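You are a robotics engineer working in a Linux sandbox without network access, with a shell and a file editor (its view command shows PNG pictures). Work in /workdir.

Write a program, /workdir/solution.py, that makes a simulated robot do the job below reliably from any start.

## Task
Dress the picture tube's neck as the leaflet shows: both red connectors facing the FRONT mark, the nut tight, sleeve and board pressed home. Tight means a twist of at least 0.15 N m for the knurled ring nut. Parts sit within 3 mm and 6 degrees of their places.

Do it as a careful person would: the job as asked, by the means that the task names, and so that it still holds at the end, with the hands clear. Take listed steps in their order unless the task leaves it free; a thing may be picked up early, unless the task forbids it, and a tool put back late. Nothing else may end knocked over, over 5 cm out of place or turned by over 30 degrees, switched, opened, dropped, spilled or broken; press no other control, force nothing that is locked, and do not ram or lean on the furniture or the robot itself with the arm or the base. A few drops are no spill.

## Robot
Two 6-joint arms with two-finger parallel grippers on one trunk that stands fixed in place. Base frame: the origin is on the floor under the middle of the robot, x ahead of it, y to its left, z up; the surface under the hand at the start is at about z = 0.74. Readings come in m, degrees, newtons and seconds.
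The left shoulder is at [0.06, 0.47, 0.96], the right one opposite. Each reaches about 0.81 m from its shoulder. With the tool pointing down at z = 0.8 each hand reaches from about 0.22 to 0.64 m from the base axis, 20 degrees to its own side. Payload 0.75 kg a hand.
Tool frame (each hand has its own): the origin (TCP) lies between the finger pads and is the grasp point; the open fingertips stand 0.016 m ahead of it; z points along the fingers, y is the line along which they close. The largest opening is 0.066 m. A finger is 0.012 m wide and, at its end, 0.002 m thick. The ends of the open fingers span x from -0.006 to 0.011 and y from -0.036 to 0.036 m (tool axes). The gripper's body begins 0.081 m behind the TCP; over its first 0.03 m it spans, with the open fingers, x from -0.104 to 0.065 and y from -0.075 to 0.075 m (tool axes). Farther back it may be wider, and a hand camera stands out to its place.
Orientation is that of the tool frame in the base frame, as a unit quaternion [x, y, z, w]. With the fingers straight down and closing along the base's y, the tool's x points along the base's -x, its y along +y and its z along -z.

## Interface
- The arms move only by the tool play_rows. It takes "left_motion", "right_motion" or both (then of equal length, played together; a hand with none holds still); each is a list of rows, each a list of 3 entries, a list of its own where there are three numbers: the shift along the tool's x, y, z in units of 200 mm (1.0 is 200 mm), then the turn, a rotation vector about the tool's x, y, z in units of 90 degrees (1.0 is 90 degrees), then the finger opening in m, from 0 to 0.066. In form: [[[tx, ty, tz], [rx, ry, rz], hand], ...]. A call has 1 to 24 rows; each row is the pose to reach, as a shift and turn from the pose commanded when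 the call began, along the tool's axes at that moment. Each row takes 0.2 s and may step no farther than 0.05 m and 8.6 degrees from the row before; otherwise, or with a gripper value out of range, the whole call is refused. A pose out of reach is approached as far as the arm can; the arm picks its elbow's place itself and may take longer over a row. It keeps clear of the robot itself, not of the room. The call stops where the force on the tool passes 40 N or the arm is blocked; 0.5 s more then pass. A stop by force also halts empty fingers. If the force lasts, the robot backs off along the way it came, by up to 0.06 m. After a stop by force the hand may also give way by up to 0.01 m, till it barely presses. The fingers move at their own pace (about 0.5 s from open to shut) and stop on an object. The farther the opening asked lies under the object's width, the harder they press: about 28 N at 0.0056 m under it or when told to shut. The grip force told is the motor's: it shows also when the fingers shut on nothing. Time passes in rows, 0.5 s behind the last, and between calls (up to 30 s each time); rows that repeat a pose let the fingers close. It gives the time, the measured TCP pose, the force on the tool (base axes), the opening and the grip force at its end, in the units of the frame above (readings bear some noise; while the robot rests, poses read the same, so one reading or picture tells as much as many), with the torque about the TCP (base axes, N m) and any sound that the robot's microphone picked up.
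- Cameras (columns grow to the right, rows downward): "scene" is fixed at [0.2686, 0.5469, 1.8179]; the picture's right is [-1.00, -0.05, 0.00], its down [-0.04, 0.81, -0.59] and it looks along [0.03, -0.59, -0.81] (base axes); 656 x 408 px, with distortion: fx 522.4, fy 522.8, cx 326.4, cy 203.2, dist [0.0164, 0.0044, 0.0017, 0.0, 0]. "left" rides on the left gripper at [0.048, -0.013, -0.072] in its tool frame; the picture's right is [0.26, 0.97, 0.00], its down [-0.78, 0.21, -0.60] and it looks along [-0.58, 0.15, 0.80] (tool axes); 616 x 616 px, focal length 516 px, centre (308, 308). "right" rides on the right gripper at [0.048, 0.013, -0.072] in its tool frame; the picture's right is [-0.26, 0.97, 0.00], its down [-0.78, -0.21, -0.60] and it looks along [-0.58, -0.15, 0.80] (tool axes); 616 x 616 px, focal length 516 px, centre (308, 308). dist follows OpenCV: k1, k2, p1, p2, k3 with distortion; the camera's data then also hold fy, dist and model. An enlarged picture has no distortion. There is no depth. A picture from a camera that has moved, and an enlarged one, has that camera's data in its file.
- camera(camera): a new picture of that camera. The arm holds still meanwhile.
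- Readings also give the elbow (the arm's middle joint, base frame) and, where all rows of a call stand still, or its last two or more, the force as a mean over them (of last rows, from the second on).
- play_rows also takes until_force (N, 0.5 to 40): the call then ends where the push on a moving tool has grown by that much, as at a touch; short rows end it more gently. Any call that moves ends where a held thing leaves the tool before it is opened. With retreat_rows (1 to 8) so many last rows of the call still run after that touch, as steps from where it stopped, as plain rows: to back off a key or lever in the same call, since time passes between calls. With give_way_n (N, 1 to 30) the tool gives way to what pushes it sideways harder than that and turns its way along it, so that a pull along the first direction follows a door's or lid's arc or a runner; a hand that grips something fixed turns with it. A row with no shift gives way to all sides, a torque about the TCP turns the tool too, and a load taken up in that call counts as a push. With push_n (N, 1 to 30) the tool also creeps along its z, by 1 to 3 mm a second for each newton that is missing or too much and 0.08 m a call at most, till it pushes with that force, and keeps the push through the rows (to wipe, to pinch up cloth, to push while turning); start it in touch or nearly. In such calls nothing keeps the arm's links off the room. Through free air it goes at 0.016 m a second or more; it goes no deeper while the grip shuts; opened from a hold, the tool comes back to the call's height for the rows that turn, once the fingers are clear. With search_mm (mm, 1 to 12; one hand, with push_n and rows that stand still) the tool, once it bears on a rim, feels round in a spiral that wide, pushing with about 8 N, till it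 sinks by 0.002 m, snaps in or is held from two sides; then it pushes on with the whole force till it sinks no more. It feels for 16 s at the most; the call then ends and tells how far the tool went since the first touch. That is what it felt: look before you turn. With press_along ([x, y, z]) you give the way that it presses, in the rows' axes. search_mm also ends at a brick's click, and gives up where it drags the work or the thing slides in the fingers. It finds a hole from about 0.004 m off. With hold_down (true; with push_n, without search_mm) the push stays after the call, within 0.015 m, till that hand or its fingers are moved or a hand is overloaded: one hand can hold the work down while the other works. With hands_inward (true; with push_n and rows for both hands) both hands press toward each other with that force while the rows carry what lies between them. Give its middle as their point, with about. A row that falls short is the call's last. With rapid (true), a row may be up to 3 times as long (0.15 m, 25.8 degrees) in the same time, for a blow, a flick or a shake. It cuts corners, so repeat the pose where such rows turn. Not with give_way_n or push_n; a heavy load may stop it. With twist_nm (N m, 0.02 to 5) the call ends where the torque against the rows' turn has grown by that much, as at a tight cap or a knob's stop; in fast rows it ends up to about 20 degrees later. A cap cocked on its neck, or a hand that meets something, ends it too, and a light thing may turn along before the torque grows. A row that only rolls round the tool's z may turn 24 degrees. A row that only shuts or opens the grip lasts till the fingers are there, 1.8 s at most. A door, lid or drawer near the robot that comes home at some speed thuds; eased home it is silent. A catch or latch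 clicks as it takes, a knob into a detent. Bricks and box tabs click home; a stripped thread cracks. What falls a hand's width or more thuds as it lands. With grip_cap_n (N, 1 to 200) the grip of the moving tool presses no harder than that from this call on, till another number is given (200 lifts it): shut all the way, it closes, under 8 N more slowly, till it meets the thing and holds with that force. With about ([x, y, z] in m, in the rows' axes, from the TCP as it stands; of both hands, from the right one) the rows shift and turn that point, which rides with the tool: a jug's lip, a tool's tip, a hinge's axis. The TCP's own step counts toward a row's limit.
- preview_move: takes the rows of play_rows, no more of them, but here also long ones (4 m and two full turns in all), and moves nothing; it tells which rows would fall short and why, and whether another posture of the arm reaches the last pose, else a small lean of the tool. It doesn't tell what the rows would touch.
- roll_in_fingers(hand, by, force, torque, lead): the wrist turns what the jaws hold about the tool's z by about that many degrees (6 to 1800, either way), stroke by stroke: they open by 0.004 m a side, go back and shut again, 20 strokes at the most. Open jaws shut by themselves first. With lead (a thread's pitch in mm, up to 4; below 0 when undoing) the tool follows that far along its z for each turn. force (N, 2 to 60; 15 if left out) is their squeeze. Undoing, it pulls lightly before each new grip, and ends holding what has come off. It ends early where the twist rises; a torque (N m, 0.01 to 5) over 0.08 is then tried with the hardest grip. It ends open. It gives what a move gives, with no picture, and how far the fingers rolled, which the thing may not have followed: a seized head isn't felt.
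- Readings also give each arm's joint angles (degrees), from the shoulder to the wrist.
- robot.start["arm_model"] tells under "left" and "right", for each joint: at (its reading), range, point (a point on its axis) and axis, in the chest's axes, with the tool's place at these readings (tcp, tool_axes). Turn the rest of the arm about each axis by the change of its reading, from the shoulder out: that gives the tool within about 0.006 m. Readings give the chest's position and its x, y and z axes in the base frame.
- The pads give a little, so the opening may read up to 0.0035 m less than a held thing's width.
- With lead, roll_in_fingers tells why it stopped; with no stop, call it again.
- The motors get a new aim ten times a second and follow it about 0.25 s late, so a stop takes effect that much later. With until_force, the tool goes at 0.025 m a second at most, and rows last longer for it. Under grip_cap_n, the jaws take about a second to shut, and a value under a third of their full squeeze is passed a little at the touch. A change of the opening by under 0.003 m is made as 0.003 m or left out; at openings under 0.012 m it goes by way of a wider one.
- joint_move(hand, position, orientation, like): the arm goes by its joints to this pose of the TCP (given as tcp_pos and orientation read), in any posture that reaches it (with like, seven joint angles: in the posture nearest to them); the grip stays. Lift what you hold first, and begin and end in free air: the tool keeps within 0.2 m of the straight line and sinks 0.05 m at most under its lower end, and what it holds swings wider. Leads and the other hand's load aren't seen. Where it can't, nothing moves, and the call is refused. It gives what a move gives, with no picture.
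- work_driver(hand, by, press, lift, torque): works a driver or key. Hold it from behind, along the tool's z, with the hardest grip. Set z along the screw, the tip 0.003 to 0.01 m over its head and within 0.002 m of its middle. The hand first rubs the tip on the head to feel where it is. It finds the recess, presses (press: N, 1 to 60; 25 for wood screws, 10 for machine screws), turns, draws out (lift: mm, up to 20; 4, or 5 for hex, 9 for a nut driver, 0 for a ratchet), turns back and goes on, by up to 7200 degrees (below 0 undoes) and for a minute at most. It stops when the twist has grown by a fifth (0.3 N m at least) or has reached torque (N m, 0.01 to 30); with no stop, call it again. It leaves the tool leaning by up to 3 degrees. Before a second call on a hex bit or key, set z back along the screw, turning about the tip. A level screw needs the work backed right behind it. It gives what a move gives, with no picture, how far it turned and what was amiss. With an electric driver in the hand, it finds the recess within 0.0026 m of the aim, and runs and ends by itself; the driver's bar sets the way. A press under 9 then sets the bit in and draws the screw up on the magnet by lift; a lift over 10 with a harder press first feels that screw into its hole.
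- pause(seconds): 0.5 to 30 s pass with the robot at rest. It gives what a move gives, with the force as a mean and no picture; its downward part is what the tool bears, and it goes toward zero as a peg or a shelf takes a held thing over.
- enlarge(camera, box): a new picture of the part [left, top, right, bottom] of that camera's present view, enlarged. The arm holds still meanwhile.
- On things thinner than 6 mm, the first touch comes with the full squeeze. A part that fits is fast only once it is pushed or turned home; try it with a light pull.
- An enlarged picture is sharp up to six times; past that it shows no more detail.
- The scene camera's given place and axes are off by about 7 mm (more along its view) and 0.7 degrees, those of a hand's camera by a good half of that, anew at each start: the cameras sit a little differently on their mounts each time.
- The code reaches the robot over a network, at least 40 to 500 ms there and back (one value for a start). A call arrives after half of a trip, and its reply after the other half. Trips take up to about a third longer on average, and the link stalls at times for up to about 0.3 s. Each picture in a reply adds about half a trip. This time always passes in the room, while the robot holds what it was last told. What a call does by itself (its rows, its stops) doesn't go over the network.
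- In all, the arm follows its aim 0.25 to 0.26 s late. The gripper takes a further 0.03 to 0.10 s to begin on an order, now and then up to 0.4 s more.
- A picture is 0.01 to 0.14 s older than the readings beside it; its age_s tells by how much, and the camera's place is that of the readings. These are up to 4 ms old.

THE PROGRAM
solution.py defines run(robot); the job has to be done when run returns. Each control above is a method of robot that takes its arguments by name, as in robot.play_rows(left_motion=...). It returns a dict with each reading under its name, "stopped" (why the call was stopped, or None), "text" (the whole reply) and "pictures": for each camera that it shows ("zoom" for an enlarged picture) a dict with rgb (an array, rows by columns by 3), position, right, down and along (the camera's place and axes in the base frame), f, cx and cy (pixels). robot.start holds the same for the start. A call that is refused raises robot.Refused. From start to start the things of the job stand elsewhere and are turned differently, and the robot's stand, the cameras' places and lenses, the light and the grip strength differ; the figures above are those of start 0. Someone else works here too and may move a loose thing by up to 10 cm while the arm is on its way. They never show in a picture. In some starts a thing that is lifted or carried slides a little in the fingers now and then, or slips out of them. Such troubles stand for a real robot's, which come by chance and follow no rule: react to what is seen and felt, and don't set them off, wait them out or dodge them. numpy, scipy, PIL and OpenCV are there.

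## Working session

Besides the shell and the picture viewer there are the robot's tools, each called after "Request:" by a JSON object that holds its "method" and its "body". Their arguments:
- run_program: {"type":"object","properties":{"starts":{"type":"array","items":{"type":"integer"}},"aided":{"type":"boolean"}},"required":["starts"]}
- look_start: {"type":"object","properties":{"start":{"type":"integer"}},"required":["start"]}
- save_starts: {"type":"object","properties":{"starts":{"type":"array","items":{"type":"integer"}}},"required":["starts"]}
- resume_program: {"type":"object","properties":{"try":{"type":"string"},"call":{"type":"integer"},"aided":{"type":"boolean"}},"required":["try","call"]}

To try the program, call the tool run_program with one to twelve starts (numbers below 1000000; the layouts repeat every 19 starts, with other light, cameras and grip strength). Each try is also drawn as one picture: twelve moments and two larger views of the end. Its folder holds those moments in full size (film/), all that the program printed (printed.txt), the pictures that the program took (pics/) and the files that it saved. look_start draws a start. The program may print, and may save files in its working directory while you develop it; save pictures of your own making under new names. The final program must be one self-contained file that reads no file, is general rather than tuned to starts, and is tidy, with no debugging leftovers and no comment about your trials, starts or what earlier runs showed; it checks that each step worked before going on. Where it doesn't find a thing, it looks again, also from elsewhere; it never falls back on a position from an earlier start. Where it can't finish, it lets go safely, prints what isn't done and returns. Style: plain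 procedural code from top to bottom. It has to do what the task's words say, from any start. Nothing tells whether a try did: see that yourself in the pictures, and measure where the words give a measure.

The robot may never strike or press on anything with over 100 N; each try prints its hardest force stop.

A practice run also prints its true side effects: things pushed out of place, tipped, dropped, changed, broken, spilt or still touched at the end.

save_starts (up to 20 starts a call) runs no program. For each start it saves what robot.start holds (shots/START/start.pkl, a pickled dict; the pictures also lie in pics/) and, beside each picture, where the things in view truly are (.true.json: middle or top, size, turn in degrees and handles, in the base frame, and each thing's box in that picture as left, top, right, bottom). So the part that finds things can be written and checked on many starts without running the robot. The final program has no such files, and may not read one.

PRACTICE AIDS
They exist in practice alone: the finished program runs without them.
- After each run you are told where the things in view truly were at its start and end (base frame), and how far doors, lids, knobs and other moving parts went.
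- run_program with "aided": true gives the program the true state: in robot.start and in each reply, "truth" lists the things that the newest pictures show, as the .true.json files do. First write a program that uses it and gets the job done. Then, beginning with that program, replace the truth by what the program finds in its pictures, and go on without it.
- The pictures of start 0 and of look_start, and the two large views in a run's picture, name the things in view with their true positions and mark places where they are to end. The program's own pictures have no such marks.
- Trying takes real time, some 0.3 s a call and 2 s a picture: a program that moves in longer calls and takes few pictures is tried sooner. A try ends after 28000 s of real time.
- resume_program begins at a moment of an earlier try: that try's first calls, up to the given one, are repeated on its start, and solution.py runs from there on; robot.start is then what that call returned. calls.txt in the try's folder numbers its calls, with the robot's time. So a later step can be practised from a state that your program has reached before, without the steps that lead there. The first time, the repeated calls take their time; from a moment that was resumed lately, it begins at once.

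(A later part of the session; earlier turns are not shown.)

```bash
cd /workdir && cat src/a_kin.py src/b_move.py src/c_cal.py
```

```text
import itertools

import cv2
import numpy as np
from scipy.linalg import block_diag
from scipy.spatial.transform import Rotation

UP = np.array([0.0, 0.0, 1.0])
HANDS = ("right", "left")
WIDE_OPEN = 0.066
REACH = 0.597
MAT = np.float32([59, 90, 85])

ARMS = {}
WORLD = {}


# ---------------------------------------------------------------- geometry and the arm's kinematics

def turn(vector):
    return Rotation.from_rotvec(vector).as_matrix()


def turn_of(matrix):
    return Rotation.from_matrix(matrix).as_rotvec()


def rz(angle):
    c, s = np.cos(angle), np.sin(angle)
    return np.array([[c, -s, 0], [s, c, 0], [0, 0, 1.0]])


def ry(angle):
    c, s = np.cos(angle), np.sin(angle)
    return np.array([[c, 0, s], [0, 1.0, 0], [-s, 0, c]])


def wrap(angle):
    return (angle + np.pi) % (2 * np.pi) - np.pi


def norm(vector):
    return np.linalg.norm(vector, axis=-1)


def yaw_of(R):
    return np.arctan2(R[1, 0], R[0, 0])


def relative(frame, pose):
    return (pose[0] - frame[0]) @ frame[1], frame[1].T @ pose[1]


def placed(frame, pose):
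    return frame[0] + frame[1] @ pose[0], frame[1] @ pose[1]


def upright(p, yaw=0.0):
    return p, rz(yaw)


def tilt_of(R):
    return np.arccos(np.clip(R[2, 2], -1, 1))


def nearest_turn(matrix):
    u, _, v = np.linalg.svd(matrix)
    return u @ v


def pointing(heading, lean):
    """Tool axes with the fingers down, the camera facing the heading and the fingertips leaning that way."""
    return rz(heading) @ ry(np.pi - lean)


def make_arm(start, hand):
    model, picture = start["arm_model"][hand], start["pictures"][hand]
    points = np.array(model["point"])
    side = 1.0 if hand == "right" else -1.0
    gaze = np.array([[-0.2560 * side, -0.7755, -0.5771], [0.9667, -0.2055 * side, -0.1527 * side], [0, -0.5969, 0.8023]])
    return dict(name=hand, side=side, shoulder=points[1] + np.round(start["chest position"], 3),
                upper=norm(points[3] - points[1]), fore=norm(points[5] - points[3]), hand=norm(model["tcp"] - points[5]),
                eye=np.array([0.0483, 0.01285 * side, -0.072]), gaze=nearest_turn(gaze), focal=picture["f"],
                size=picture["rgb"].shape[0], error=np.zeros(15), drift=np.zeros(3), slack=np.zeros(6), grip=WIDE_OPEN,
                gains=np.ones(3), knows_neck=False, load=None)


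def forward(arm, q):
    """TCP, tool axes, and each joint's axis and pivot."""
    waist = rz(q[0])
    upper = waist @ ry(q[1])
    fore = upper @ ry(q[2])
    rolled = fore @ rz(q[3])
    tool = rolled @ ry(q[4]) @ rz(q[5])
    elbow = arm["shoulder"] + arm["upper"] * upper[:, 2]
    wrist = elbow + arm["fore"] * fore[:, 2]
    axes = np.array([UP, waist[:, 1], waist[:, 1], fore[:, 2], rolled[:, 1], tool[:, 2]])
    pivots = np.array([arm["shoulder"], arm["shoulder"], elbow, wrist, wrist, wrist])
    return wrist + arm["hand"] * tool[:, 2], tool, axes, pivots


def inverse(arm, p, R):
    w = p - arm["hand"] * R[:, 2] - arm["shoulder"]
    a, b = arm["upper"], arm["fore"]
    waist = np.arctan2(w[1], w[0])
    elbow = np.arccos(min(1.0, (w @ w - a * a - b * b) / (2 * a * b)))
    shoulder = np.arctan2(np.hypot(w[0], w[1]), w[2]) - np.arctan2(b * np.sin(elbow), a + b * np.cos(elbow))
    M = (rz(waist) @ ry(shoulder + elbow)).T @ R
    return np.array([waist, shoulder, elbow, np.arctan2(M[1, 2], M[0, 2]),
                     np.arccos(np.clip(M[2, 2], -1, 1)), np.arctan2(M[2, 1], -M[2, 0])])


def as_true(arm, p, R):
    """Where the tool is when it reads (p, R). arm["error"]: joint offsets, camera shift, camera turn, base shift."""
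    p, R = forward(arm, inverse(arm, p, R) + arm["error"][:6])[:2]
    return p + arm["error"][12:], R


def as_read(arm, p, R):
    return forward(arm, inverse(arm, p - arm["error"][12:], R) - arm["error"][:6])[:2]


def camera_pose(arm, q):
    """The hand camera's place and axes at the read joint angles, and how they depend on arm["error"]."""
    error = arm["error"]
    p, R, axes, pivots = forward(arm, q + error[:6])
    eye = p + R @ (arm["eye"] + error[6:9])
    slope = np.zeros((6, 15))
    slope[:3, :6], slope[3:, :6] = np.cross(axes, eye - pivots).T, axes.T
    slope[:3, 6:9], slope[3:, 9:12], slope[:3, 12:] = R, R, np.eye(3)
    return eye + error[12:], R @ turn(error[9:12]) @ arm["gaze"], slope


def within_reach(arm, p, R, reach=REACH + 0.004):
    """R, leant as little as it takes for the wrist to reach."""
    for _ in range(80):
        w = p - arm["hand"] * R[:, 2] - arm["shoulder"] - arm["error"][12:]
        if norm(w) <= reach:
            break
        axis = np.cross(R[:, 2], w)
        R = turn(axis / norm(axis) * 0.015) @ R
    return R


# ---------------------------------------------------------------- moving and taking pictures

def note(reply):
    for hand, arm in ARMS.items():
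        if hand + "_tcp_pos" in reply:
            arm["read"] = np.array(reply[hand + "_tcp_pos"]), Rotation.from_quat(reply[hand + "_orientation"]).as_matrix()
            arm["opening"] = reply[hand + "_opening"]
            arm["force"], arm["torque"] = np.array(reply[hand + "_ft_force"]), np.array(reply[hand + "_torque"])
    WORLD["snapped"] |= "snap" in str(reply.get("heard"))
    say("HEARD", reply.get("heard"), reply.get("stopped"), reply.get("time")) if reply.get("heard") or reply.get("stopped") else None
    return reply


def where(arm):
    return as_true(arm, arm["read"][0] + arm["drift"], arm["read"][1])


def play_of(arm):
    """How far each joint's aim must lead before friction lets it follow. The shoulder's grows with its load."""
    p, R = arm["read"]
    return np.radians([0.08, 0.24 + norm((p - arm["hand"] * R[:, 2] - arm["shoulder"])[:2]), 0.17, 0.1, 0.15, 0.05])


def play(arm, poses, **options):
    """Command the tool through poses (as read), in rows short enough to be accepted. A nearly straight elbow gets
    more rows, as its jerks would read as large forces."""
    path, (p, R) = [], arm["aim"]
    for goal_p, goal_R in poses:
        w, bends = turn_of(goal_R @ R.T), (inverse(arm, p, R)[2], inverse(arm, goal_p, goal_R)[2])
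        n = int(np.ceil(max(1, norm(w) / 0.145, norm(goal_p - p) / 0.048, np.ptp(bends) / (0.15 * min(bends) + 0.01))))
        path += [(p + (goal_p - p) * k / n, turn(w * k / n) @ R) for k in range(1, n + 1)]
        p, R = goal_p, goal_R
    for first in range(0, len(path), 24):
        (p0, R0), part = arm["aim"], path[first:first + 24]
        rows = [[(R0.T @ (p - p0) / 0.2).tolist(), (turn_of(R0.T @ R) / (np.pi / 2)).tolist(), float(arm["grip"])]
                for p, R in part]
        reply = note(WORLD["robot"].play_rows(**{arm["name"] + "_motion": rows}, **options))
        joints = [inverse(arm, *pose) for pose in [arm["aim"]] + part]
        for change in wrap(np.diff(joints, axis=0)):
            arm["slack"] = np.clip(arm["slack"] + change, -play_of(arm), play_of(arm))
        arm["aim"] = arm["read"] if reply["stopped"] else part[-1]
        if reply["stopped"]:
            break
    return reply


def line(arm, a, b, step):
    """Poses along the straight line from a to b, turning the way that keeps the wrist off its stop."""
    qa, qb = (inverse(arm, p, within_reach(arm, p, R)) for p, R in (a, b))
    yaw = (qb[0] - qa[0]) - (qb[5] - qa[5])
    w = turn_of(rz(-yaw) @ b[1] @ a[1].T)
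    n = int(max(1, np.ceil(norm(b[0] - a[0]) / step), np.ceil((abs(yaw) + norm(w)) / 0.12)))
    return [(a[0] + (b[0] - a[0]) * k / n, rz(yaw * k / n) @ turn(w * k / n) @ a[1]) for k in range(1, n + 1)]


def move(arm, *goals, step=0.035, rest=1):
    """Go through the true poses in straight lines."""
    poses, last = [], as_true(arm, *arm["aim"])
    for goal in goals:
        poses += [as_read(arm, p, within_reach(arm, p, R)) for p, R in line(arm, last, goal, step)]
        last = goal
    stopped = play(arm, poses + poses[-1:] * rest)["stopped"]
    if stopped:
        raise LookupError(f"the {arm['name']} arm was stopped: {stopped}")


def tinted(rgb, gains):
    return np.clip(rgb * gains + 0.5, 0, 255).astype(np.uint8)


def balance(pictures):
    """Scale each camera's colours so that the mat, which fills most of its pictures, looks as in white light."""
    for arm in ARMS.values():
        own = [picture for picture in pictures if picture["arm"] is arm]
        pixels = np.concatenate([picture["rgb"][::4, ::4].reshape(-1, 3) for picture in own])
        arm["gains"] = MAT / np.median(pixels[(pixels[:, 0] < 0.92 * pixels[:, 1]) & (pixels[:, 1] > 30)], 0)
        for picture in own:
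            picture["rgb"] = tinted(picture["rgb"], arm["gains"])


def picture_of(arm, reply):
    picture = next(iter(reply["pictures"].values()))
    R = nearest_turn(np.stack([picture["right"], picture["down"], picture["along"]], 1)) @ arm["gaze"].T
    joints = inverse(arm, np.array(picture["position"]) - R @ arm["eye"], R)
    eye, axes, _ = camera_pose(arm, joints)
    arm["drift"] = forward(arm, joints)[0] - arm["read"][0]
    TRUTH[0] = reply.get("truth")  # dev
    return dict(arm=arm, joints=joints, eye=eye, axes=axes, rgb=tinted(picture["rgb"], arm["gains"]), f=picture["f"],
                centre=np.array([picture["cx"], picture["cy"]]), tool=as_true(arm, *forward(arm, joints)[:2]))


def photograph(arm):
    return picture_of(arm, WORLD["robot"].camera(camera=arm["name"]))


def close_up(arm, point, radius):
    """An enlarged picture of what lies within the radius of the point."""
    eye, axes, _ = camera_pose(arm, inverse(arm, *arm["read"]))
    seen, middle = (point - eye) @ axes, arm["size"] // 2
    half = int(np.clip(radius / max(seen[2], 0.02) * arm["focal"], middle / 6 + 1, middle))
    u, v = (int(c) for c in np.clip(seen[:2] / max(seen[2], 0.02) * arm["focal"] + middle, half, 2 * middle - half))
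    return picture_of(arm, WORLD["robot"].enlarge(camera=arm["name"], box=[u - half, v - half, u + half, v + half]))


def project(picture, points):
    seen = (points - picture["eye"]) @ picture["axes"]
    return seen[..., :2] / np.maximum(seen[..., 2:], 1e-3) * picture["f"] + picture["centre"]


def survey_pose(arm, x, inward, z, heading, lean):
    p = np.array([x, arm["shoulder"][1] + arm["side"] * inward, z])
    return p, pointing(np.radians(heading) * arm["side"], np.radians(lean))


def park(arm):
    pose = survey_pose(arm, 0.28, -0.02, 1.10, 0, 0)
    if norm(as_true(arm, *arm["aim"])[0] - pose[0]) > 0.01:
        move(arm, pose)


SURVEY = np.array([(0.28, 0.00, 1.13, 15, -15), (0.28, 0.01, 1.15, 75, -15), (0.32, -0.08, 1.16, 85, -20), (0.45, 0.04, 1.16, 110, -20),
                   (0.40, 0.01, 1.15, 65, -10), (0.31, 0.18, 1.13, 80, -20), (0.27, 0.22, 1.06, 35, 20), (0.23, 0.19, 1.14, 10, -15),
                   (0.22, 0.35, 1.15, 10, -5), (0.27, 0.38, 1.06, -20, 15), (0.35, 0.21, 1.16, -55, -25)])
OTHER_SURVEY = SURVEY + (0.04, 0, -0.01, -30, 5)


def survey(poses):
    """Pictures of the table from both hands."""
    pictures = []
    for arm in ARMS.values():
        park(arm)
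    for arm in ARMS.values():
        for pose in poses:
            move(arm, survey_pose(arm, *pose), rest=2)
            pictures.append(photograph(arm))
        park(arm)
    return pictures


def begin(robot):
    WORLD.clear()
    WORLD.update(robot=robot, snapped=False, done=[], loose={}, pegs={})
    for hand in HANDS:
        ARMS[hand] = make_arm(robot.start, hand)
    note(robot.start)
    for arm in ARMS.values():
        arm["aim"] = arm["read"]


# ---------------------------------------------------------------- calibrating both arms from their own pictures

def landmarks(pictures):
    """Rows of (picture, landmark, u, v) for the marks that three or more pictures share."""
    sift, matcher, parent = cv2.SIFT_create(1500, contrastThreshold=0.015, enable_precise_upscale=True), cv2.BFMatcher(), {}

    def root(key):
        while parent.setdefault(key, key) != key:
            key = parent[key]
        return key

    for picture in pictures:
        if "spots" not in picture:
            spots, looks = sift.detectAndCompute(cv2.cvtColor(picture["rgb"], cv2.COLOR_RGB2GRAY), None)
            picture["spots"] = (np.array([s.pt for s in spots]).reshape(-1, 2) + 0.5 - picture["centre"]) / picture["f"]
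            picture["looks"] = np.sqrt(looks / looks.sum(1, keepdims=True)) if len(spots) > 15 else None
            picture["matches"] = {}
    for (i, a), (j, b) in itertools.combinations(enumerate(pictures), 2):
        if j not in a["matches"]:
            a["matches"][j] = []
            if a["looks"] is None or b["looks"] is None:
                continue
            pairs = np.array([(m.queryIdx, m.trainIdx) for m, n in matcher.knnMatch(a["looks"], b["looks"], k=2)
                              if m.distance < 0.75 * n.distance], int).reshape(-1, 2)
            pairs = pairs[norm(a["spots"][pairs[:, 0]] - b["spots"][pairs[:, 1]]) > 2 / a["f"]]
            if len(pairs) >= 14:
                agree = cv2.findEssentialMat(a["spots"][pairs[:, 0]], b["spots"][pairs[:, 1]], np.eye(3), cv2.RANSAC, 0.999, 1 / a["f"])[1]
                if agree is not None and agree.sum() >= 13:
                    a["matches"][j] = pairs[agree.ravel() > 0].tolist()
        for m, n in a["matches"][j]:
            parent[root((i, m))] = root((j, n))
    groups = {}
    for key in list(parent):
        groups.setdefault(root(key), []).append(key)
    shared = [g for g in groups.values() if len(g) >= 3 and len({i for i, _ in g}) == len(g)]
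    return np.array([(i, k, *pictures[i]["spots"][m]) for k, g in enumerate(shared) for i, m in g]).reshape(-1, 4)


def summed(index, values, count):
    total = np.zeros((count,) + values.shape[1:])
    np.add.at(total, index, values)
    return total


def calibrate(pictures):
    """Bundle adjustment of each arm's errors. Returns the landmarks' places."""
    rows, n, focal = landmarks(pictures), len(pictures), pictures[0]["f"]
    if len(rows) < 150:
        raise RuntimeError("the cameras see too little to calibrate the arms")
    spread = np.r_[np.radians([0.5, 0.5, 0.5, 4, 4, 4]), [0.004] * 3, np.radians([0.4] * 3), [0.004] * 3]
    prior = np.r_[spread, spread, np.tile([0.0002] * 3 + [np.radians(0.03)] * 3, n)] ** -2
    x = np.r_[ARMS[HANDS[0]]["error"], ARMS[HANDS[1]]["error"], np.zeros(6 * n)]

    def cameras():
        chain = np.c_[np.zeros((6 * n, 30)), np.eye(6 * n)]
        for k, hand in enumerate(HANDS):
            ARMS[hand]["error"] = x[15 * k:15 * k + 15].copy()
        for i, picture in enumerate(pictures):
            k, own = HANDS.index(picture["arm"]["name"]), x[30 + 6 * i:36 + 6 * i]
            eye, axes, chain[6 * i:6 * i + 6, 15 * k:15 * k + 15] = camera_pose(picture["arm"], picture["joints"])
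            picture["eye"], picture["axes"] = eye + own[:3], turn(own[3:]) @ axes
        return np.array([p["eye"] for p in pictures]), np.array([p["axes"] for p in pictures]), chain

    eyes, axes, chain = cameras()
    for gate, scale in ((90, 15), (30, 5), (10, 2), (3, 0.6), (1.2, 0.3)):
        view, mark, uv = rows[:, 0].astype(int), rows[:, 1].astype(int), rows[:, 2:]
        rays = np.einsum("nij,nj->ni", axes[view], np.c_[uv, np.ones(len(uv))])
        across = np.eye(3) - np.einsum("ni,nj->nij", rays, rays) / norm(rays)[:, None, None] ** 2
        A = summed(mark, across, mark[-1] + 1)
        points = np.linalg.solve(A + 1e-9 * np.eye(3), summed(mark, across @ eyes[view][..., None], len(A)))[..., 0]
        seen = np.einsum("ni,nij->nj", points[mark] - eyes[view], axes[view])
        good = (np.linalg.eigvalsh(A)[:, 0] > 0.01) & (np.abs(points[:, 2] - 0.85) < 0.25)
        good = good[mark] & (seen[:, 2] > 0.03) & (norm(seen[:, :2] / seen[:, 2:] - uv) * focal < gate)
        good &= np.bincount(mark, good)[mark] >= 3
        kept, mark = np.unique(mark[good], return_inverse=True)
        view, uv, points = view[good], uv[good], points[kept]
        if len(points) < 30:
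            raise RuntimeError("the pictures do not agree well enough to calibrate the arms")
        for _ in range(6):
            d = points[mark] - eyes[view]
            seen = np.einsum("ni,nij->nj", d, axes[view])
            miss = (seen[:, :2] / seen[:, 2:] - uv) * focal
            weight = (scale ** 2 + norm(miss) ** 2) ** -0.5
            lens = np.concatenate([np.broadcast_to(np.eye(2), (len(d), 2, 2)), -(seen[:, :2] / seen[:, 2:])[..., None]], 2)
            by_point = lens @ axes[view].transpose(0, 2, 1) * (focal * weight / seen[:, 2])[:, None, None]
            J = np.concatenate([-by_point, np.cross(by_point, d[:, None]), by_point, (miss * weight[:, None])[..., None]], 2)
            H = J.transpose(0, 2, 1) @ J
            of_view, of_point = summed(view, H, n), summed(mark, H, len(points))
            mixed = np.zeros((n, 6, len(points), 3))
            mixed[view, :, mark] = H[:, :6, 6:9]
            mixed = mixed.reshape(6 * n, len(points), 3)
            loose = np.linalg.inv(of_point[:, 6:9, 6:9] + 1e-3 * np.eye(3))
            spent = np.einsum("api,pij->apj", mixed, loose).reshape(6 * n, -1)
            reduced = block_diag(*of_view[:, :6, :6]) - spent @ mixed.reshape(6 * n, -1).T
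            pull = of_view[:, :6, 9].ravel() - spent @ of_point[:, 6:9, 9].ravel()
            step = -np.linalg.solve(chain.T @ reduced @ chain + np.diag(prior), chain.T @ pull + prior * x)
            points -= np.einsum("pij,pj->pi", loose, of_point[:, 6:9, 9] + np.einsum("api,a->pi", mixed, chain @ step))
            x += step
            eyes, axes, chain = cameras()
    return points
```

```bash
cd /workdir && cat src/d_see.py src/e_plan.py
```

```text
# ---------------------------------------------------------------- the parts, and finding them in pictures
# Each part's frame lies in the middle of its underside, x toward its front. Model sizes are in mm.

def circle(colour, radius, z, inward=False, centre=(0, 0), count=72, side=0):
    """A face's round edge: points, directions off the face and along the edge. side 1 or -1: its near or far half only."""
    a = np.arange(count) * 2 * np.pi / count
    out = np.c_[np.cos(a), np.sin(a), 0 * a]
    return dict(colour=colour, at=(out * radius + [*centre, z]) / 1000, off=-out if inward else out, along=np.cross(UP, out), side=side)


def outline(colour, corners, z, angle=0, count=12, side=0):
    """A face's straight edges through corners listed counter-clockwise."""
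    corners = np.c_[corners, np.full(len(corners), z)] @ rz(np.radians(angle)).T / 1000
    share = np.linspace(0.15, 0.85, count)[:, None]
    along = np.repeat(np.diff(corners, axis=0), count, 0)
    along /= norm(along)[:, None]
    return dict(colour=colour, at=np.concatenate([a + share * (b - a) for a, b in zip(corners, corners[1:])]),
                off=np.cross(along, UP), along=along, side=side)


def box(x0, x1, y):
    return [(x0, -y), (x1, -y), (x1, y), (x0, y), (x0, -y)]


def patch(x0, x1, y, z, angles=(0,)):
    grid = np.array([(x, w, z) for x in np.linspace(x0, x1, 3) for w in np.linspace(-y, y, 9)]) / 1000
    return np.concatenate([grid @ rz(np.radians(a)).T for a in angles])


def magnet_ring(colour, seat):
    return dict(height=0.004, face=0.004, radius=0.031, rests=0.018, seat=seat, entry=(-0.034, seat + 0.009),
                width=0.044, room=0.016, tips=0.0007, turns=[3, 4, 5, 7] + [np.inf] * 11 + [6, 2, 1, 0],
                bands=[(colour, 16.5, 20.5, 0.3, 1), (colour, 0, 12, 0.6, 0), (colour, 26, 32, 0.6, 0.1)],
                front=(colour, patch(24.5, 29.5, 2.5, 4, (-25, 25))),
                edges=[circle(colour, 21.9, 0, side=1), circle(colour, 21.9, 4, side=-1),
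                       circle(colour, 15.1, 0, True, side=1), circle(colour, 15.1, 4, True, side=-1)]
                + [outline(colour, box(23, 30.3, 3.0)[:4], z, a, 10, side) for a in (-25, 25) for z, side in ((0.4, 1), (3.6, -1))])


# In the leaflet's order. face: height of the face that is searched for; rests: its support's height over the mat;
# seat: its place under the top of the tube's cap; entry: where it meets an edge on the way there, and is past it;
# width, room, tips: the width gripped, the extra opening, and the height that the fingertips go down to;
# turns: the cost of a grip turned 0, 10, ... 180 degrees against the part; bands: colour, radii, and its worst and best share there.
PARTS = {
    "yoke": dict(height=0.047, face=0.047, radius=0.031, rests=0, seat=-0.113, entry=(-0.013, -0.028),
                 width=0.044, room=0.016, tips=0.033, turns=[3, 4, 5, 7, 10, 40, 40, 40, 20, 10, 20, 40, 40, 40, 40, 5, 2, 1, 0],
                 bands=[("white", 13.5, 20.5, 0.4, 1), ("white", 0, 9, 1.3, 0), ("white", 26, 32, 0.6, 0), ("red", 22, 32, -0.04, 0.06)],
                 front=("red", patch(23.5, 26.5, 11.5, 46)),
                 edges=[circle("white", 21.9, 47), circle("white", 11.6, 47, True), outline("red", box(20.3, 27.3, 12.5)[:4], 46, count=20)]),
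    "sleeve": dict(height=0.032, face=0.010, radius=0.021, rests=0, seat=-0.066, entry=(-0.013, -0.028),
                   width=0.0286, room=0.016, tips=0.013, turns=[0] * 19,
                   bands=[("black", 0, 19, 0.5, 1), ("black", 25, 32, 0.7, 0), ("mat", 25, 34, -0.1, 0.5)],
                   edges=[circle("black", 20.5, 0, side=1), circle("black", 20.5, 10, side=-1), circle("black", 13.5, 32, side=-1),
                          circle("rim", 11.4, 32, True)]),
    "orange ring": magnet_ring("orange", -0.057),
    "blue ring": magnet_ring("blue", -0.053),
    "green ring": magnet_ring("green", -0.049),
    "nut": dict(height=0.011, face=0.011, radius=0.021, rests=0, seat=-0.045, entry=(-0.034, -0.039),
                width=0.041, room=0.014, tips=0.003, turns=[0] * 19,
                bands=[("white", 16, 19.5, 0.3, 1), ("white", 0, 12, 0.7, 0), ("white", 25, 31, 0.5, 0)],
                edges=[circle("white", 20.5, 11), circle("white", 14.8, 11, True)]),
    "board": dict(height=0.028, face=0.028, radius=0.038, rests=0, seat=-0.012, entry=(0, -0.004),
                  width=0.028, room=0.012, tips=0.0205, turns=[0, 15, 30] + [np.inf] * 5 + [45, 30, 45] + [np.inf] * 5 + [30, 15, 0],
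                  bands=[("white", 0, 12, 0.4, 1), ("white", 19, 25, 0.6, 0), ("red", 16, 28, 0, 0.07), ("green", 16, 30, -0.04, 0.12)],
                  front=("red", patch(18, 22, 11, 21)),
                  edges=[outline("steel", box(-15, 11, 13), 28), outline("red", box(16.2, 22.8, 11.8), 20.8, side=-1),
                         outline("red", box(16, 23, 12), 13, side=1)]
                  + [circle("white", 3.15, 13, centre=(x, y), count=16) for x in (-21, 21) for y in (-24, 24)]),
}
TUBE_HEIGHT = 0.206
LABEL = dict(front=None, edges=[outline("red", box(71, 87, 35), -198, count=16)])
# Each colour with its white taken out, and how much white a highlight may add to it.
HUES = {"red": ((1, 0.02, 0), 0.6), "orange": ((1, 0.35, 0), 0.4), "blue": ((0, 0.32, 1), 0.6), "green": ((0, 1, 0.16), 0.6)}


def ramp(value, low, high):
    return np.clip((value - low) / (high - low), 0, 1)


def likeness(rgb, colour, glare=0):
    """How well pixels fit a named colour, from 0 to 1. With glare, a hue may be that much paler."""
    red, green, blue = rgb[..., 0], rgb[..., 1], rgb[..., 2]
    most, least = np.maximum(np.maximum(red, green), blue), np.minimum(np.minimum(red, green), blue)
    if colour == "white":
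        return ramp(least, 55, 80) * ramp(least / (most + 1), 0.62, 0.72) * ramp(red / (green + 1), 0.75, 0.85)
    if colour == "steel":
        return ramp(least, 25, 40) * ramp(least / (most + 1), 0.62, 0.72)
    if colour in ("black", "rim"):
        return ramp(most, 110, 85) * ramp(0.85 * most - least, 8, 3)
    if colour == "mat":
        return ramp(norm(rgb / (red + green + blue + 1)[..., None] - MAT / MAT.sum()), 0.07, 0.04) * ramp(most, 30, 50)
    hue, (wanted, palest) = (rgb - least[..., None]) / (most - least + 1)[..., None], HUES[colour]
    return ramp(norm(hue - np.float32(wanted)), 0.22, 0.14) * ramp(least / (most + 1) - glare, palest, palest - 0.1) * ramp(most, 18, 32)


def colours_at(picture, points):
    """The picture's colours at a grid of points, and which of them it shows at all."""
    uv = np.clip(project(picture, points) - 0.5, -9, 9999).astype(np.float32)
    inside = (uv >= 0).all(-1) & (uv <= np.array(picture["rgb"].shape[1::-1]) - 1).all(-1)
    return cv2.remap(picture["rgb"].astype(np.float32), uv[..., 0], uv[..., 1], cv2.INTER_LINEAR), inside


def search(model, pictures, pose, span, cell):
    """Slide the model's pattern over the plane of its face around the pose. Returns the best pose and its votes."""
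    p, R = pose
    xs, ys = (np.arange(-s - 0.035, s + 0.035, cell) for s in np.broadcast_to(span, 2))
    grid = p + np.stack(np.broadcast_arrays(xs[:, None], ys, model["face"]), -1) @ R.T
    steps = np.arange(-round(0.035 / cell), round(0.035 / cell) + 1) * cell * 1000
    radii, votes = np.hypot(steps[:, None], steps), 0
    for picture in pictures:
        (rgb, inside), score = colours_at(picture, grid), 1
        shown = {band[0]: likeness(rgb, band[0]) for band in model["bands"]}
        for colour, inner, outer, bad, good in model["bands"]:
            kernel = ((radii >= inner) & (radii <= outer)).astype(np.float32)
            share = np.where(inside, shown[colour], 0.3 * (good < bad)).astype(np.float32)
            score = score * ramp(cv2.filter2D(share, -1, kernel / kernel.sum()), bad, good)
        votes = votes + score
    margin = len(steps) // 2
    votes = votes[margin:-margin, margin:-margin]
    i, j = np.unravel_index(votes.argmax(), votes.shape)
    return (p + R @ [xs[i + margin], ys[j + margin], 0], R), votes[i, j]


def spun(model, pictures, pose):
    """The pose, turned about its axis to where the pictures show the part's front."""
    if "front" not in model:
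        return pose
    colour, points = model["front"]
    turns = np.array([pose[1] @ rz(a) for a in np.radians(np.arange(0, 360, 2))])
    grid = pose[0] + points @ turns.transpose(0, 2, 1)
    return pose[0], turns[sum(likeness(colours_at(picture, grid)[0], colour).mean(1) ** 2 for picture in pictures).argmax()]


def edge_planes(edge, picture, p, R, reach):
    """Look across a model edge for the real one. Returns its model points and the planes of sight they should lie in."""
    at, off, along = p + edge["at"] @ R.T, edge["off"] @ R.T, edge["along"] @ R.T
    sight = at - picture["eye"]
    step = max(0.7 * norm(sight).mean() / picture["f"], reach / 25)
    n = int(reach / step) + 6
    points = at[:, None] + off[:, None] * (np.arange(-n, n + 1) * step)[:, None]
    samples = [colours_at(picture, points + along[:, None] * step * k) for k in (-2, -1, 0, 1, 2)]
    rgb = np.mean([s[0] for s in samples], 0)
    use = samples[2][1].all(1) & (edge["side"] * np.sum(off * sight, 1) <= 0)
    face = rgb[use, n - 1 - min(int(0.0009 / step), n - 1)]
    face = face[likeness(face, edge["colour"]) > 0.5]
    if len(face) < 4:
        return np.zeros((0, 3)), np.zeros((0, 3)), np.zeros(0)
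    own = likeness(cv2.blur(rgb, (3, 1)), edge["colour"])
    rgb, face = np.sqrt(rgb + 2), np.sqrt(np.median(face, 0) + 2)
    means = cv2.blur(rgb, (3, 1))
    inner, outer = means[:, 1:-5], means[:, 5:-1]
    contrast = norm(inner - outer)
    if edge["colour"] in ("white", "rim"):
        contrast *= np.sum(inner - outer, -1) > 0
    border = own[:, :-6] * (1 if edge["colour"] == "rim" else 1 - own[:, 6:])
    alike = np.exp(-(norm(means[:, :-6] - face) / 2.5) ** 2) * (0.5 if edge["side"] else 1)
    score = np.minimum(contrast, 4) * np.maximum(alike, 0.8 * border) + 0.05 * contrast
    best, rows = score.argmax(1), np.arange(len(at))
    window = np.clip(best[:, None] + np.arange(-3, 4), 0, contrast.shape[1] - 1)
    slope = norm(np.diff(rgb[:, 2:-2], axis=1))
    slope = (slope[:, 1:] + slope[:, :-1])[rows[:, None], window] ** 2
    shift = ((slope * window).sum(1) / (slope.sum(1) + 1e-9) + 3 - n) * step
    use &= score[rows, best] > (0.7 if edge["colour"] == "rim" else 1.3)
    normal = np.cross(sight + off * shift[:, None], along)
    normal /= norm(normal)[:, None]
    return (at - p)[use], normal[use], np.sum(normal * sight, 1)[use]


def fit(model, pictures, pose, lift=0.003, tilt=0.001):
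    """Fit the model's edges to the pictures; lift and tilt say how far height and lean may stray from the pose.
    Returns the pose and the share of edge points that agree with it."""
    p, R = pose
    prior = np.array([0.02, 0.02, lift, tilt, tilt, 0.5 if "front" in model else 0.001]) ** -2
    for reach in (0.004, 0.003, 0.002, 0.0012, 0.0008):
        found = [edge_planes(edge, picture, p, R, reach) for edge in model["edges"] for picture in pictures]
        lever, normal, miss = (np.concatenate(column) for column in zip(*found))
        J, x = np.c_[normal, np.cross(lever, normal)], np.zeros(6)
        strayed = np.r_[p - pose[0], turn_of(R @ pose[1].T)]
        for scale in reach * np.array([0.6, 0.4, 0.3, 0.2, 0.15, 0.15]):
            weight = (1 + ((miss + J @ x) / scale) ** 2) ** -2 / (2 * scale) ** 2
            x = -np.linalg.solve(J.T @ (J * weight[:, None]) + np.diag(prior), J.T @ (weight * miss) + prior * strayed)
        p, R = p + x[:3], turn(x[3:]) @ R
    expected = len(pictures) * sum(len(edge["at"]) / (1 + abs(edge["side"])) for edge in model["edges"])
    return (p, R), np.sum(np.abs(miss + J @ x) < 0.0003) / expected


def grain(picture, point, blur):
    """The direction of the edges at each pixel, as the vector of its doubled angle, spread by the blur (in m at the point)."""
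    smooth = cv2.GaussianBlur(np.sqrt(picture["rgb"] + np.float32(2)), (0, 0), 1.5)
    gx, gy = (cv2.Sobel(smooth, -1, a, 1 - a, scale=1 / 8) for a in (1, 0))
    field = cv2.GaussianBlur(np.stack([gy * gy - gx * gx, -2 * gx * gy, gx * gx + gy * gy], -1).sum(2), (0, 0), 1)
    return cv2.GaussianBlur(field[..., :2] / (field[..., 2:] + 0.006), (0, 0), blur * picture["f"] / norm(point - picture["eye"]))


def support(model, picture, field, places, R):
    """How well the model's edges run along the picture's, whatever their colours, at each of the places."""
    at, off, along = (np.concatenate([edge[key] for edge in model["edges"]]) @ R.T for key in ("at", "off", "along"))
    side, middle = np.concatenate([np.full(len(edge["at"]), edge["side"]) for edge in model["edges"]]), places.mean(0)
    use = side * np.sum(off * (middle + at - picture["eye"]), 1) <= 0
    u, v = (project(picture, middle + at[use] + 1e-4 * along[use]) - project(picture, middle + at[use])).T
    uv, angle = (project(picture, places[:, None] + at[use]) - 0.5).astype(np.float32), 2 * np.arctan2(v, u)
    seen = cv2.remap(field, uv[..., 0], uv[..., 1], cv2.INTER_LINEAR)
    return (seen[..., 0] @ np.cos(angle) + seen[..., 1] @ np.sin(angle)) / len(angle)


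def best_fit(model, pictures, guesses, lift, tilt, spin=np.pi):
    """The best of the fits that the guesses lead to, also with the part turned about its axis by up to the spin,
    and how well it agrees. A ring with one tab hidden fits two ways, so the first guess's turn is preferred."""
    fields = [grain(picture, guesses[0][0], 0.0003) for picture in pictures]

    def edges(p, R):
        return np.mean([support(model, picture, field, p[None], R) for picture, field in zip(pictures, fields)])

    def worth(p, R):
        if "front" not in model:
            return edges(p, R)
        (colour, points), turned = model["front"], abs(wrap(yaw_of(R) - yaw_of(guesses[0][1])))
        front = np.mean([likeness(colours_at(picture, (p + points @ R.T)[None])[0], colour, 0.12) for picture in pictures])
        return edges(p, R) + 0.2 * front - 0.1 * min(turned, 0.9) - (turned > spin)

    pose, agree = max((fit(model, pictures, guess, lift, tilt) for guess in guesses), key=lambda f: 0.5 * f[1] + worth(*f[0]))
    if "front" in model:
        scanned = max(((pose[0], pose[1] @ rz(a)) for a in np.radians(np.arange(0, 360, 2))), key=lambda other: worth(*other))
        fits = [fit(model, pictures, guess, lift, tilt) for guess in (scanned, spun(model, pictures, pose))]
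        pose, agree = max([(pose, agree)] + fits, key=lambda f: worth(*f[0]))
    return pose, (agree + edges(*pose)) / 2


def pose_in_fingers(model, picture, pose, standing):
    """Where a held part is, and how well its edges say so. It may have slid along the pads, spun or, unless it still
    stands on its support, swung between them; unchanged is likeliest."""
    (p, R), axes, steps = pose, picture["tool"][1], np.arange(-0.012, 0.0125, 0.001)
    lever, shifts = picture["tool"][0] + axes @ (0.004, 0, 0.013) - p, np.stack(np.broadcast_arrays(steps[:, None], 0, steps), -1).reshape(-1, 3)
    coarse, sharp = (grain(picture, p + lever, blur) for blur in (0.0005, 0.00025))

    def odds(places, R_new):
        slide, swing = norm(places + R_new @ R.T @ lever - p - lever), tilt_of(R.T @ R_new)
        return 1 - 0.13 * np.hypot(slide / 0.007, swing / 0.2) ** 0.5

    def worth(pose):
        return support(model, picture, sharp, pose[0][None], pose[1])[0] * odds(*pose)

    found, swings = [], [0] if standing else np.radians(np.arange(-24, 25, 3))
    for swing, spin in itertools.product(swings, np.radians(np.arange(-15, 16, 5)) if "front" in model else [0]):
        swung = turn(swing * axes[:, 1])
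        places, R_new = p + lever - swung @ lever + shifts @ axes.T, swung @ R @ rz(spin)
        scores = support(model, picture, coarse, places, R_new) * odds(places, R_new)
        found.append((scores.max(), (places[scores.argmax()], R_new)))
    moved = max(found, key=lambda f: f[0])[1]
    fits = [fit(model, [picture], start, 0.003, tilt)[0] for start in (pose, moved) for tilt in ([0.002] if standing else [0.002, 0.05])]
    best = max([pose, moved] + fits, key=worth)
    return best, worth(best)


# ---------------------------------------------------------------- choosing grips that are in reach and clear of things

TRAVEL = 0.295
HEADINGS = np.radians(np.arange(0, 360, 10))
LEANS = np.radians([0, 7, 14, 21, 28, 35, 42, -10, -20, -30])
LOW_LIMITS, HIGH_LIMITS = np.radians([-120, -60, 0, -100, 15, -160]), np.radians([120, 77, 135, 100, 120, 160])


def gripper_points(opening):
    """Points on the fingers, their rail, the camera, the bracket opposite and the wrist, in the tool frame."""
    points = [(0.003 + 0.003 * s + x * (0.005 + 0.019 * s), side * (opening / 2 + y * (0.003 + 0.016 * s)), 0.016 - 0.058 * s)
              for s in (0, 0.2, 0.5, 1) for x in (-1, 1) for y in (0, 1) for side in (-1, 1)]
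    points += [(x, y, z) for x in (-0.024, 0.024) for y in np.linspace(-0.075, 0.075, 7) for z in (-0.065, -0.1)]
    points += [(x, y, -0.068) for x in (0.045, 0.068) for y in (-0.025, 0.025)]
    points += [(x, y, -0.094) for x in (-0.112, -0.085, -0.055) for y in (-0.027, 0, 0.027)]
    points += [(0.04 * np.cos(a), 0.04 * np.sin(a), z) for z in (-0.135, -0.19) for a in np.arange(6) * np.pi / 3]
    return np.array(points)


def askew(pose):
    return tilt_of(pose[1]) > 0.12


def on_peg(name, pose):
    return PARTS[name]["rests"] > 0 and abs(pose[0][2] - WORLD["table"] - PARTS[name]["rests"]) < 0.005 and not askew(pose)


def floor_under(name, pose):
    return pose[0][2] - PARTS[name]["width"] / 2 * np.sin(tilt_of(pose[1]))


def obstacles(but, neck=True):
    """Each obstacle is what lies under a rounded rectangle: its middle, axes, half sizes and corner radius."""
    (cap, axes), table, pegs = WORLD["tube"], WORLD["table"], list(WORLD["pegs"].values())
    foot = np.r_[cap[:2], table]
    things = [(np.array([-0.3, 0, 0.835]), np.eye(3), 0.485, 1.0, 0), (foot + 0.010 * UP, axes, 0.090, 0.108, 0),
              (foot + 0.042 * UP, axes, 0.042, 0.107, 0), (foot + 0.065 * UP, axes, 0.040, 0.060, 0.028),
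              (foot + 0.088 * UP, axes, 0.015, 0.030, 0.035)] + WORLD["leaflet"]
    if neck:
        things += [(cap, axes, 0, 0, 0.014)]
        things += [(cap + (PARTS[name]["seat"] + PARTS[name]["height"]) * UP, axes, 0, 0, PARTS[name]["radius"]) for name in WORLD["done"]]
    for name, (p, R) in WORLD["loose"].items():
        top, model = p + PARTS[name]["height"] * UP, PARTS[name]
        if name != but:
            things += [(top, R, 0, 0, 0.022), (top + 0.024 * R[:, 0], R, 0.003, 0.012, 0.003)] if model["rests"] else [(top, R, 0, 0, model["radius"])]
    for peg in pegs:
        row = rz(np.arctan2(*(pegs[0] - pegs[-1])[1::-1]))
        things += [(peg + 0.003 * UP, row, 0, 0, 0.012), (peg - 0.003 * UP, row, 0, 0, 0.015), (peg - 0.013 * UP, row, 0.03, 0.034, 0)]
    return [np.array(column) for column in zip(*things)]


def clearance(points, things):
    middle, axes, half_x, half_y, radius = things
    local = (points - middle[:, None]) @ axes
    beside = np.hypot(np.maximum(np.abs(local[..., 0]) - half_x[:, None], 0), np.maximum(np.abs(local[..., 1]) - half_y[:, None], 0))
    return np.hypot(np.maximum(beside - radius[:, None], 0), np.maximum(local[..., 2], 0)).min()


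def stretch(arm, p, R):
    return norm(p - arm["hand"] * R[:, 2] - arm["shoulder"] - arm["error"][12:])


def strain(arm, p, R):
    """The cost of a posture: it grows near full stretch and near a straight wrist, and is infinite out of reach."""
    if stretch(arm, p, R) > REACH or norm((p - arm["hand"] * R[:, 2] - arm["shoulder"])[:2]) < 0.12:
        return np.inf
    q = inverse(arm, p, R)
    if (q < LOW_LIMITS).any() or (q > HIGH_LIMITS).any():
        return np.inf
    return 8 * ramp(stretch(arm, p, R), 0.57, REACH) + 20 * ramp(q[4], 0.6, 0.26) + 20 * ramp(abs(q[3]), 1.0, 1.75)


def overhead(arm, p, R):
    """The pose at travelling height over p, drawn in toward the shoulder as far as its reach needs."""
    top = np.r_[p[:2], max(p[2], WORLD["table"] + TRAVEL)]
    inward = np.r_[(arm["shoulder"] - top + arm["hand"] * R[:, 2])[:2], 0]
    while stretch(arm, top, R) > REACH - 0.004 and norm(top - p) < 0.5:
        top = top + inward / norm(inward) * 0.004
    return top, R


def grip_pose(name, pose, hand_turn, lean):
    """The tool's pose that pinches a part, turned against it and leant. The fingertips are 10 mm wide, and leant ones
    take the part near their low corner; a ring on its peg is taken deeper."""
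    R, tips = pointing(yaw_of(pose[1]) + hand_turn, lean), PARTS[name]["tips"]
    along = 0.0035 * np.tanh(lean / 0.25)
    height = floor_under(name, pose) + tips - 0.0027 * on_peg(name, pose) + (0.005 - abs(along)) * abs(np.sin(lean))
    return np.r_[(pose[0] + tips * pose[1][:, 2])[:2], height] - R @ (0.003 + along, 0, 0.016), R


def way_in(arm, p, R):
    """From travelling height to a grip: overhead, the pose to look from, and just above the part."""
    look = p - 0.06 * R[:, 2]
    return [overhead(arm, look, R), (look, R), (p + 0.022 * UP, R)]


def way_out(arm, p, R):
    """From a grip straight up as far as the arm reaches, then to travelling height."""
    rise = 0.035
    while rise < 0.15 and stretch(arm, p + (rise + 0.02) * UP, R) < REACH - 0.004:
        rise += 0.02
    return [(p + rise * UP, R), overhead(arm, p + rise * UP, R)]


def swept(points, poses):
    """Where points that ride with the tool (given in the base's axes) pass on a path without turns."""
    places = np.concatenate([np.linspace(a[0], b[0], 2 + int(norm(a[0] - b[0]) / 0.03)) for a, b in zip(poses, poses[1:])])
    return (places[:, None] + points).reshape(-1, 3)


def path_cost(arm, name, poses, things):
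    """How awkward a path is; infinite where it is out of reach or the arm touches something."""
    cost = max(strain(arm, *pose) for pose in poses)
    if np.isinf(cost):
        return cost
    hand = gripper_points(PARTS[name]["width"] + PARTS[name]["room"]) @ poses[0][1].T
    pivots = forward(arm, inverse(arm, *min(poses, key=lambda pose: pose[0][2])))[3]
    forearm = np.linspace(pivots[2], pivots[3], 10) + arm["error"][12:]
    gap = min(clearance(swept(hand, poses), things), clearance(forearm, things) - 0.045)
    return cost + np.interp(gap, (0, 0.003, 0.02), (200, 20, 0)) if gap > 0 else np.inf


def grip_cost(arm, name, pose, hand_turn, lean, things):
    """The cost of gripping a part at this pose and lifting it away. What it rests on is no obstacle, but a floor."""
    model, grip, floor = PARTS[name], grip_pose(name, pose, hand_turn, lean), floor_under(name, pose)
    if np.isinf(strain(arm, *grip)):
        return np.inf
    things, out = [column[things[0][:, 2] > floor + 0.004] for column in things], way_out(arm, *grip)
    rim = pose[0] + model["radius"] * np.c_[np.cos(HEADINGS), np.sin(HEADINGS), 0 * HEADINGS][::3]
    under = floor - (gripper_points(model["width"] + model["room"]) @ grip[1][2]).min() - grip[0][2]
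    if under > 0.0025 or clearance(swept(rim - grip[0], out), things) < 0.006:
        return np.inf
    return path_cost(arm, name, way_in(arm, *grip) + [grip] + out, things) + np.degrees(abs(lean)) * 0.2


def table_costs(arm, name, pose, things):
    return np.array([[grip_cost(arm, name, pose, hand_turn, lean, things) for lean in LEANS] for hand_turn in HEADINGS])


def neck_costs(arm, name):
    """The cost of bringing a part down over the neck, by heading and lean."""
    costs, things = np.full((len(HEADINGS), len(LEANS)), np.inf), obstacles(name, neck=False)
    for (i, heading), (j, lean) in itertools.product(enumerate(HEADINGS), enumerate(LEANS)):
        if arm["knows_neck"] and 0 <= lean < 0.7:
            path = [grip_pose(name, upright(WORLD["tube"][0] + z * UP), heading, lean) for z in (0.014, PARTS[name]["seat"])]
            costs[i, j] = path_cost(arm, name, path, things) + np.degrees(lean) * 0.5
    return costs


def free_spots(name):
    """Bare places on the mat, well apart, where a part can be set down for a new grip, each with a cost near the mat's edge."""
    things, spots = obstacles(name), []
    grid = np.stack(np.broadcast_arrays(np.arange(0.1, 0.7, 0.01)[:, None], np.arange(-0.6, 0.6, 0.01), WORLD["table"]), -1)
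    mat = (sum(likeness(colours_at(picture, grid)[0], "mat") for picture in WORLD["pictures"]) > 1).astype(np.uint8)
    bare = grid[(cv2.distanceTransform(mat, cv2.DIST_L2, 5) > 4.4) & (grid[..., 0] < 0.53) & (np.abs(grid[..., 1]) < 0.41)]
    border = cv2.convexHull(grid[mat > 0][:, :2].astype(np.float32))
    for spot in sorted(bare, key=lambda spot: max(norm((spot - arm["shoulder"])[:2]) for arm in ARMS.values())):
        apart = 0.04 + 0.004 * len(spots)
        if all(norm(spot - other) > apart for other in spots) and clearance(spot[None], things) > PARTS[name]["radius"] + 0.022:
            spots.append(spot)
    return spots, np.array([30 * ramp(cv2.pointPolygonTest(border, spot[:2], True), 0.12, 0.05) for spot in spots])


def by_turn(costs):
    """Costs by heading and lean, laid out by the part's yaw, the hand's turn against the part, and lean."""
    steps = np.arange(len(HEADINGS))
    return np.asarray(costs)[..., (steps[:, None] + steps) % len(steps), :]


def turn_costs(name):
    return np.array(PARTS[name]["turns"], float)[np.round(np.abs(wrap(HEADINGS)) / HEADINGS[1]).astype(int), None]


def mounting_costs(name):
    """The cost of mounting by hand, the part's yaw, the hand's turn against the part, and lean."""
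    costs = by_turn([neck_costs(arm, name) for arm in ARMS.values()]) + np.where(turn_costs(name) > 10, np.inf, 0)
    if "front" in PARTS[name]:
        costs[:, np.abs(wrap(HEADINGS - yaw_of(WORLD["tube"][1]))) > HEADINGS[1] / 2] = np.inf
    return costs


def best_leg(name, costs, spots):
    """The arm, its turn against the part and its lean, where the part goes (None for the neck) and the hand's heading there."""
    if np.isinf(costs.min()):
        raise RuntimeError(f"there is no free way to take the {name} to the neck")
    hand, spot, yaw, hand_turn, lean = np.unravel_index(costs.argmin(), costs.shape)
    return dict(arm=ARMS[HANDS[hand]], turn=HEADINGS[hand_turn], lean=LEANS[lean], spot=spots[spot],
                heading=HEADINGS[yaw] + HEADINGS[hand_turn], cost=costs.min())


def plan(name):
    """The next leg of the part's cheapest way onto the neck, with up to three stops on the mat for a new grip.
    A part that leans is first laid flat on the mat."""
    things, grips, pose = obstacles(name), turn_costs(name), WORLD["loose"][name]
    here = np.array([table_costs(arm, name, pose, things) + grips for arm in ARMS.values()])
    ends = at_neck = mounting_costs(name)[:, None]
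    spots, risks = [], []
    if askew(pose) or (here + at_neck.min((1, 2))).min() > (70 if PARTS[name]["rests"] else 45):
        spots, risks = free_spots(name)
    if spots:
        there = by_turn([[table_costs(arm, name, upright(spot), things) for spot in spots] for arm in ARMS.values()])
        for _ in range(3):
            onward = (there + grips + ends.min((1, 2))[:, None, None]).min((0, 3, 4)) + risks[:, None] + 30
            ends = np.concatenate([at_neck, there + onward[..., None, None]], 1)
    costs = here[:, None, None] + ends
    costs[:, 0] += np.inf if askew(pose) else 0
    return best_leg(name, costs, [None] + spots)
```

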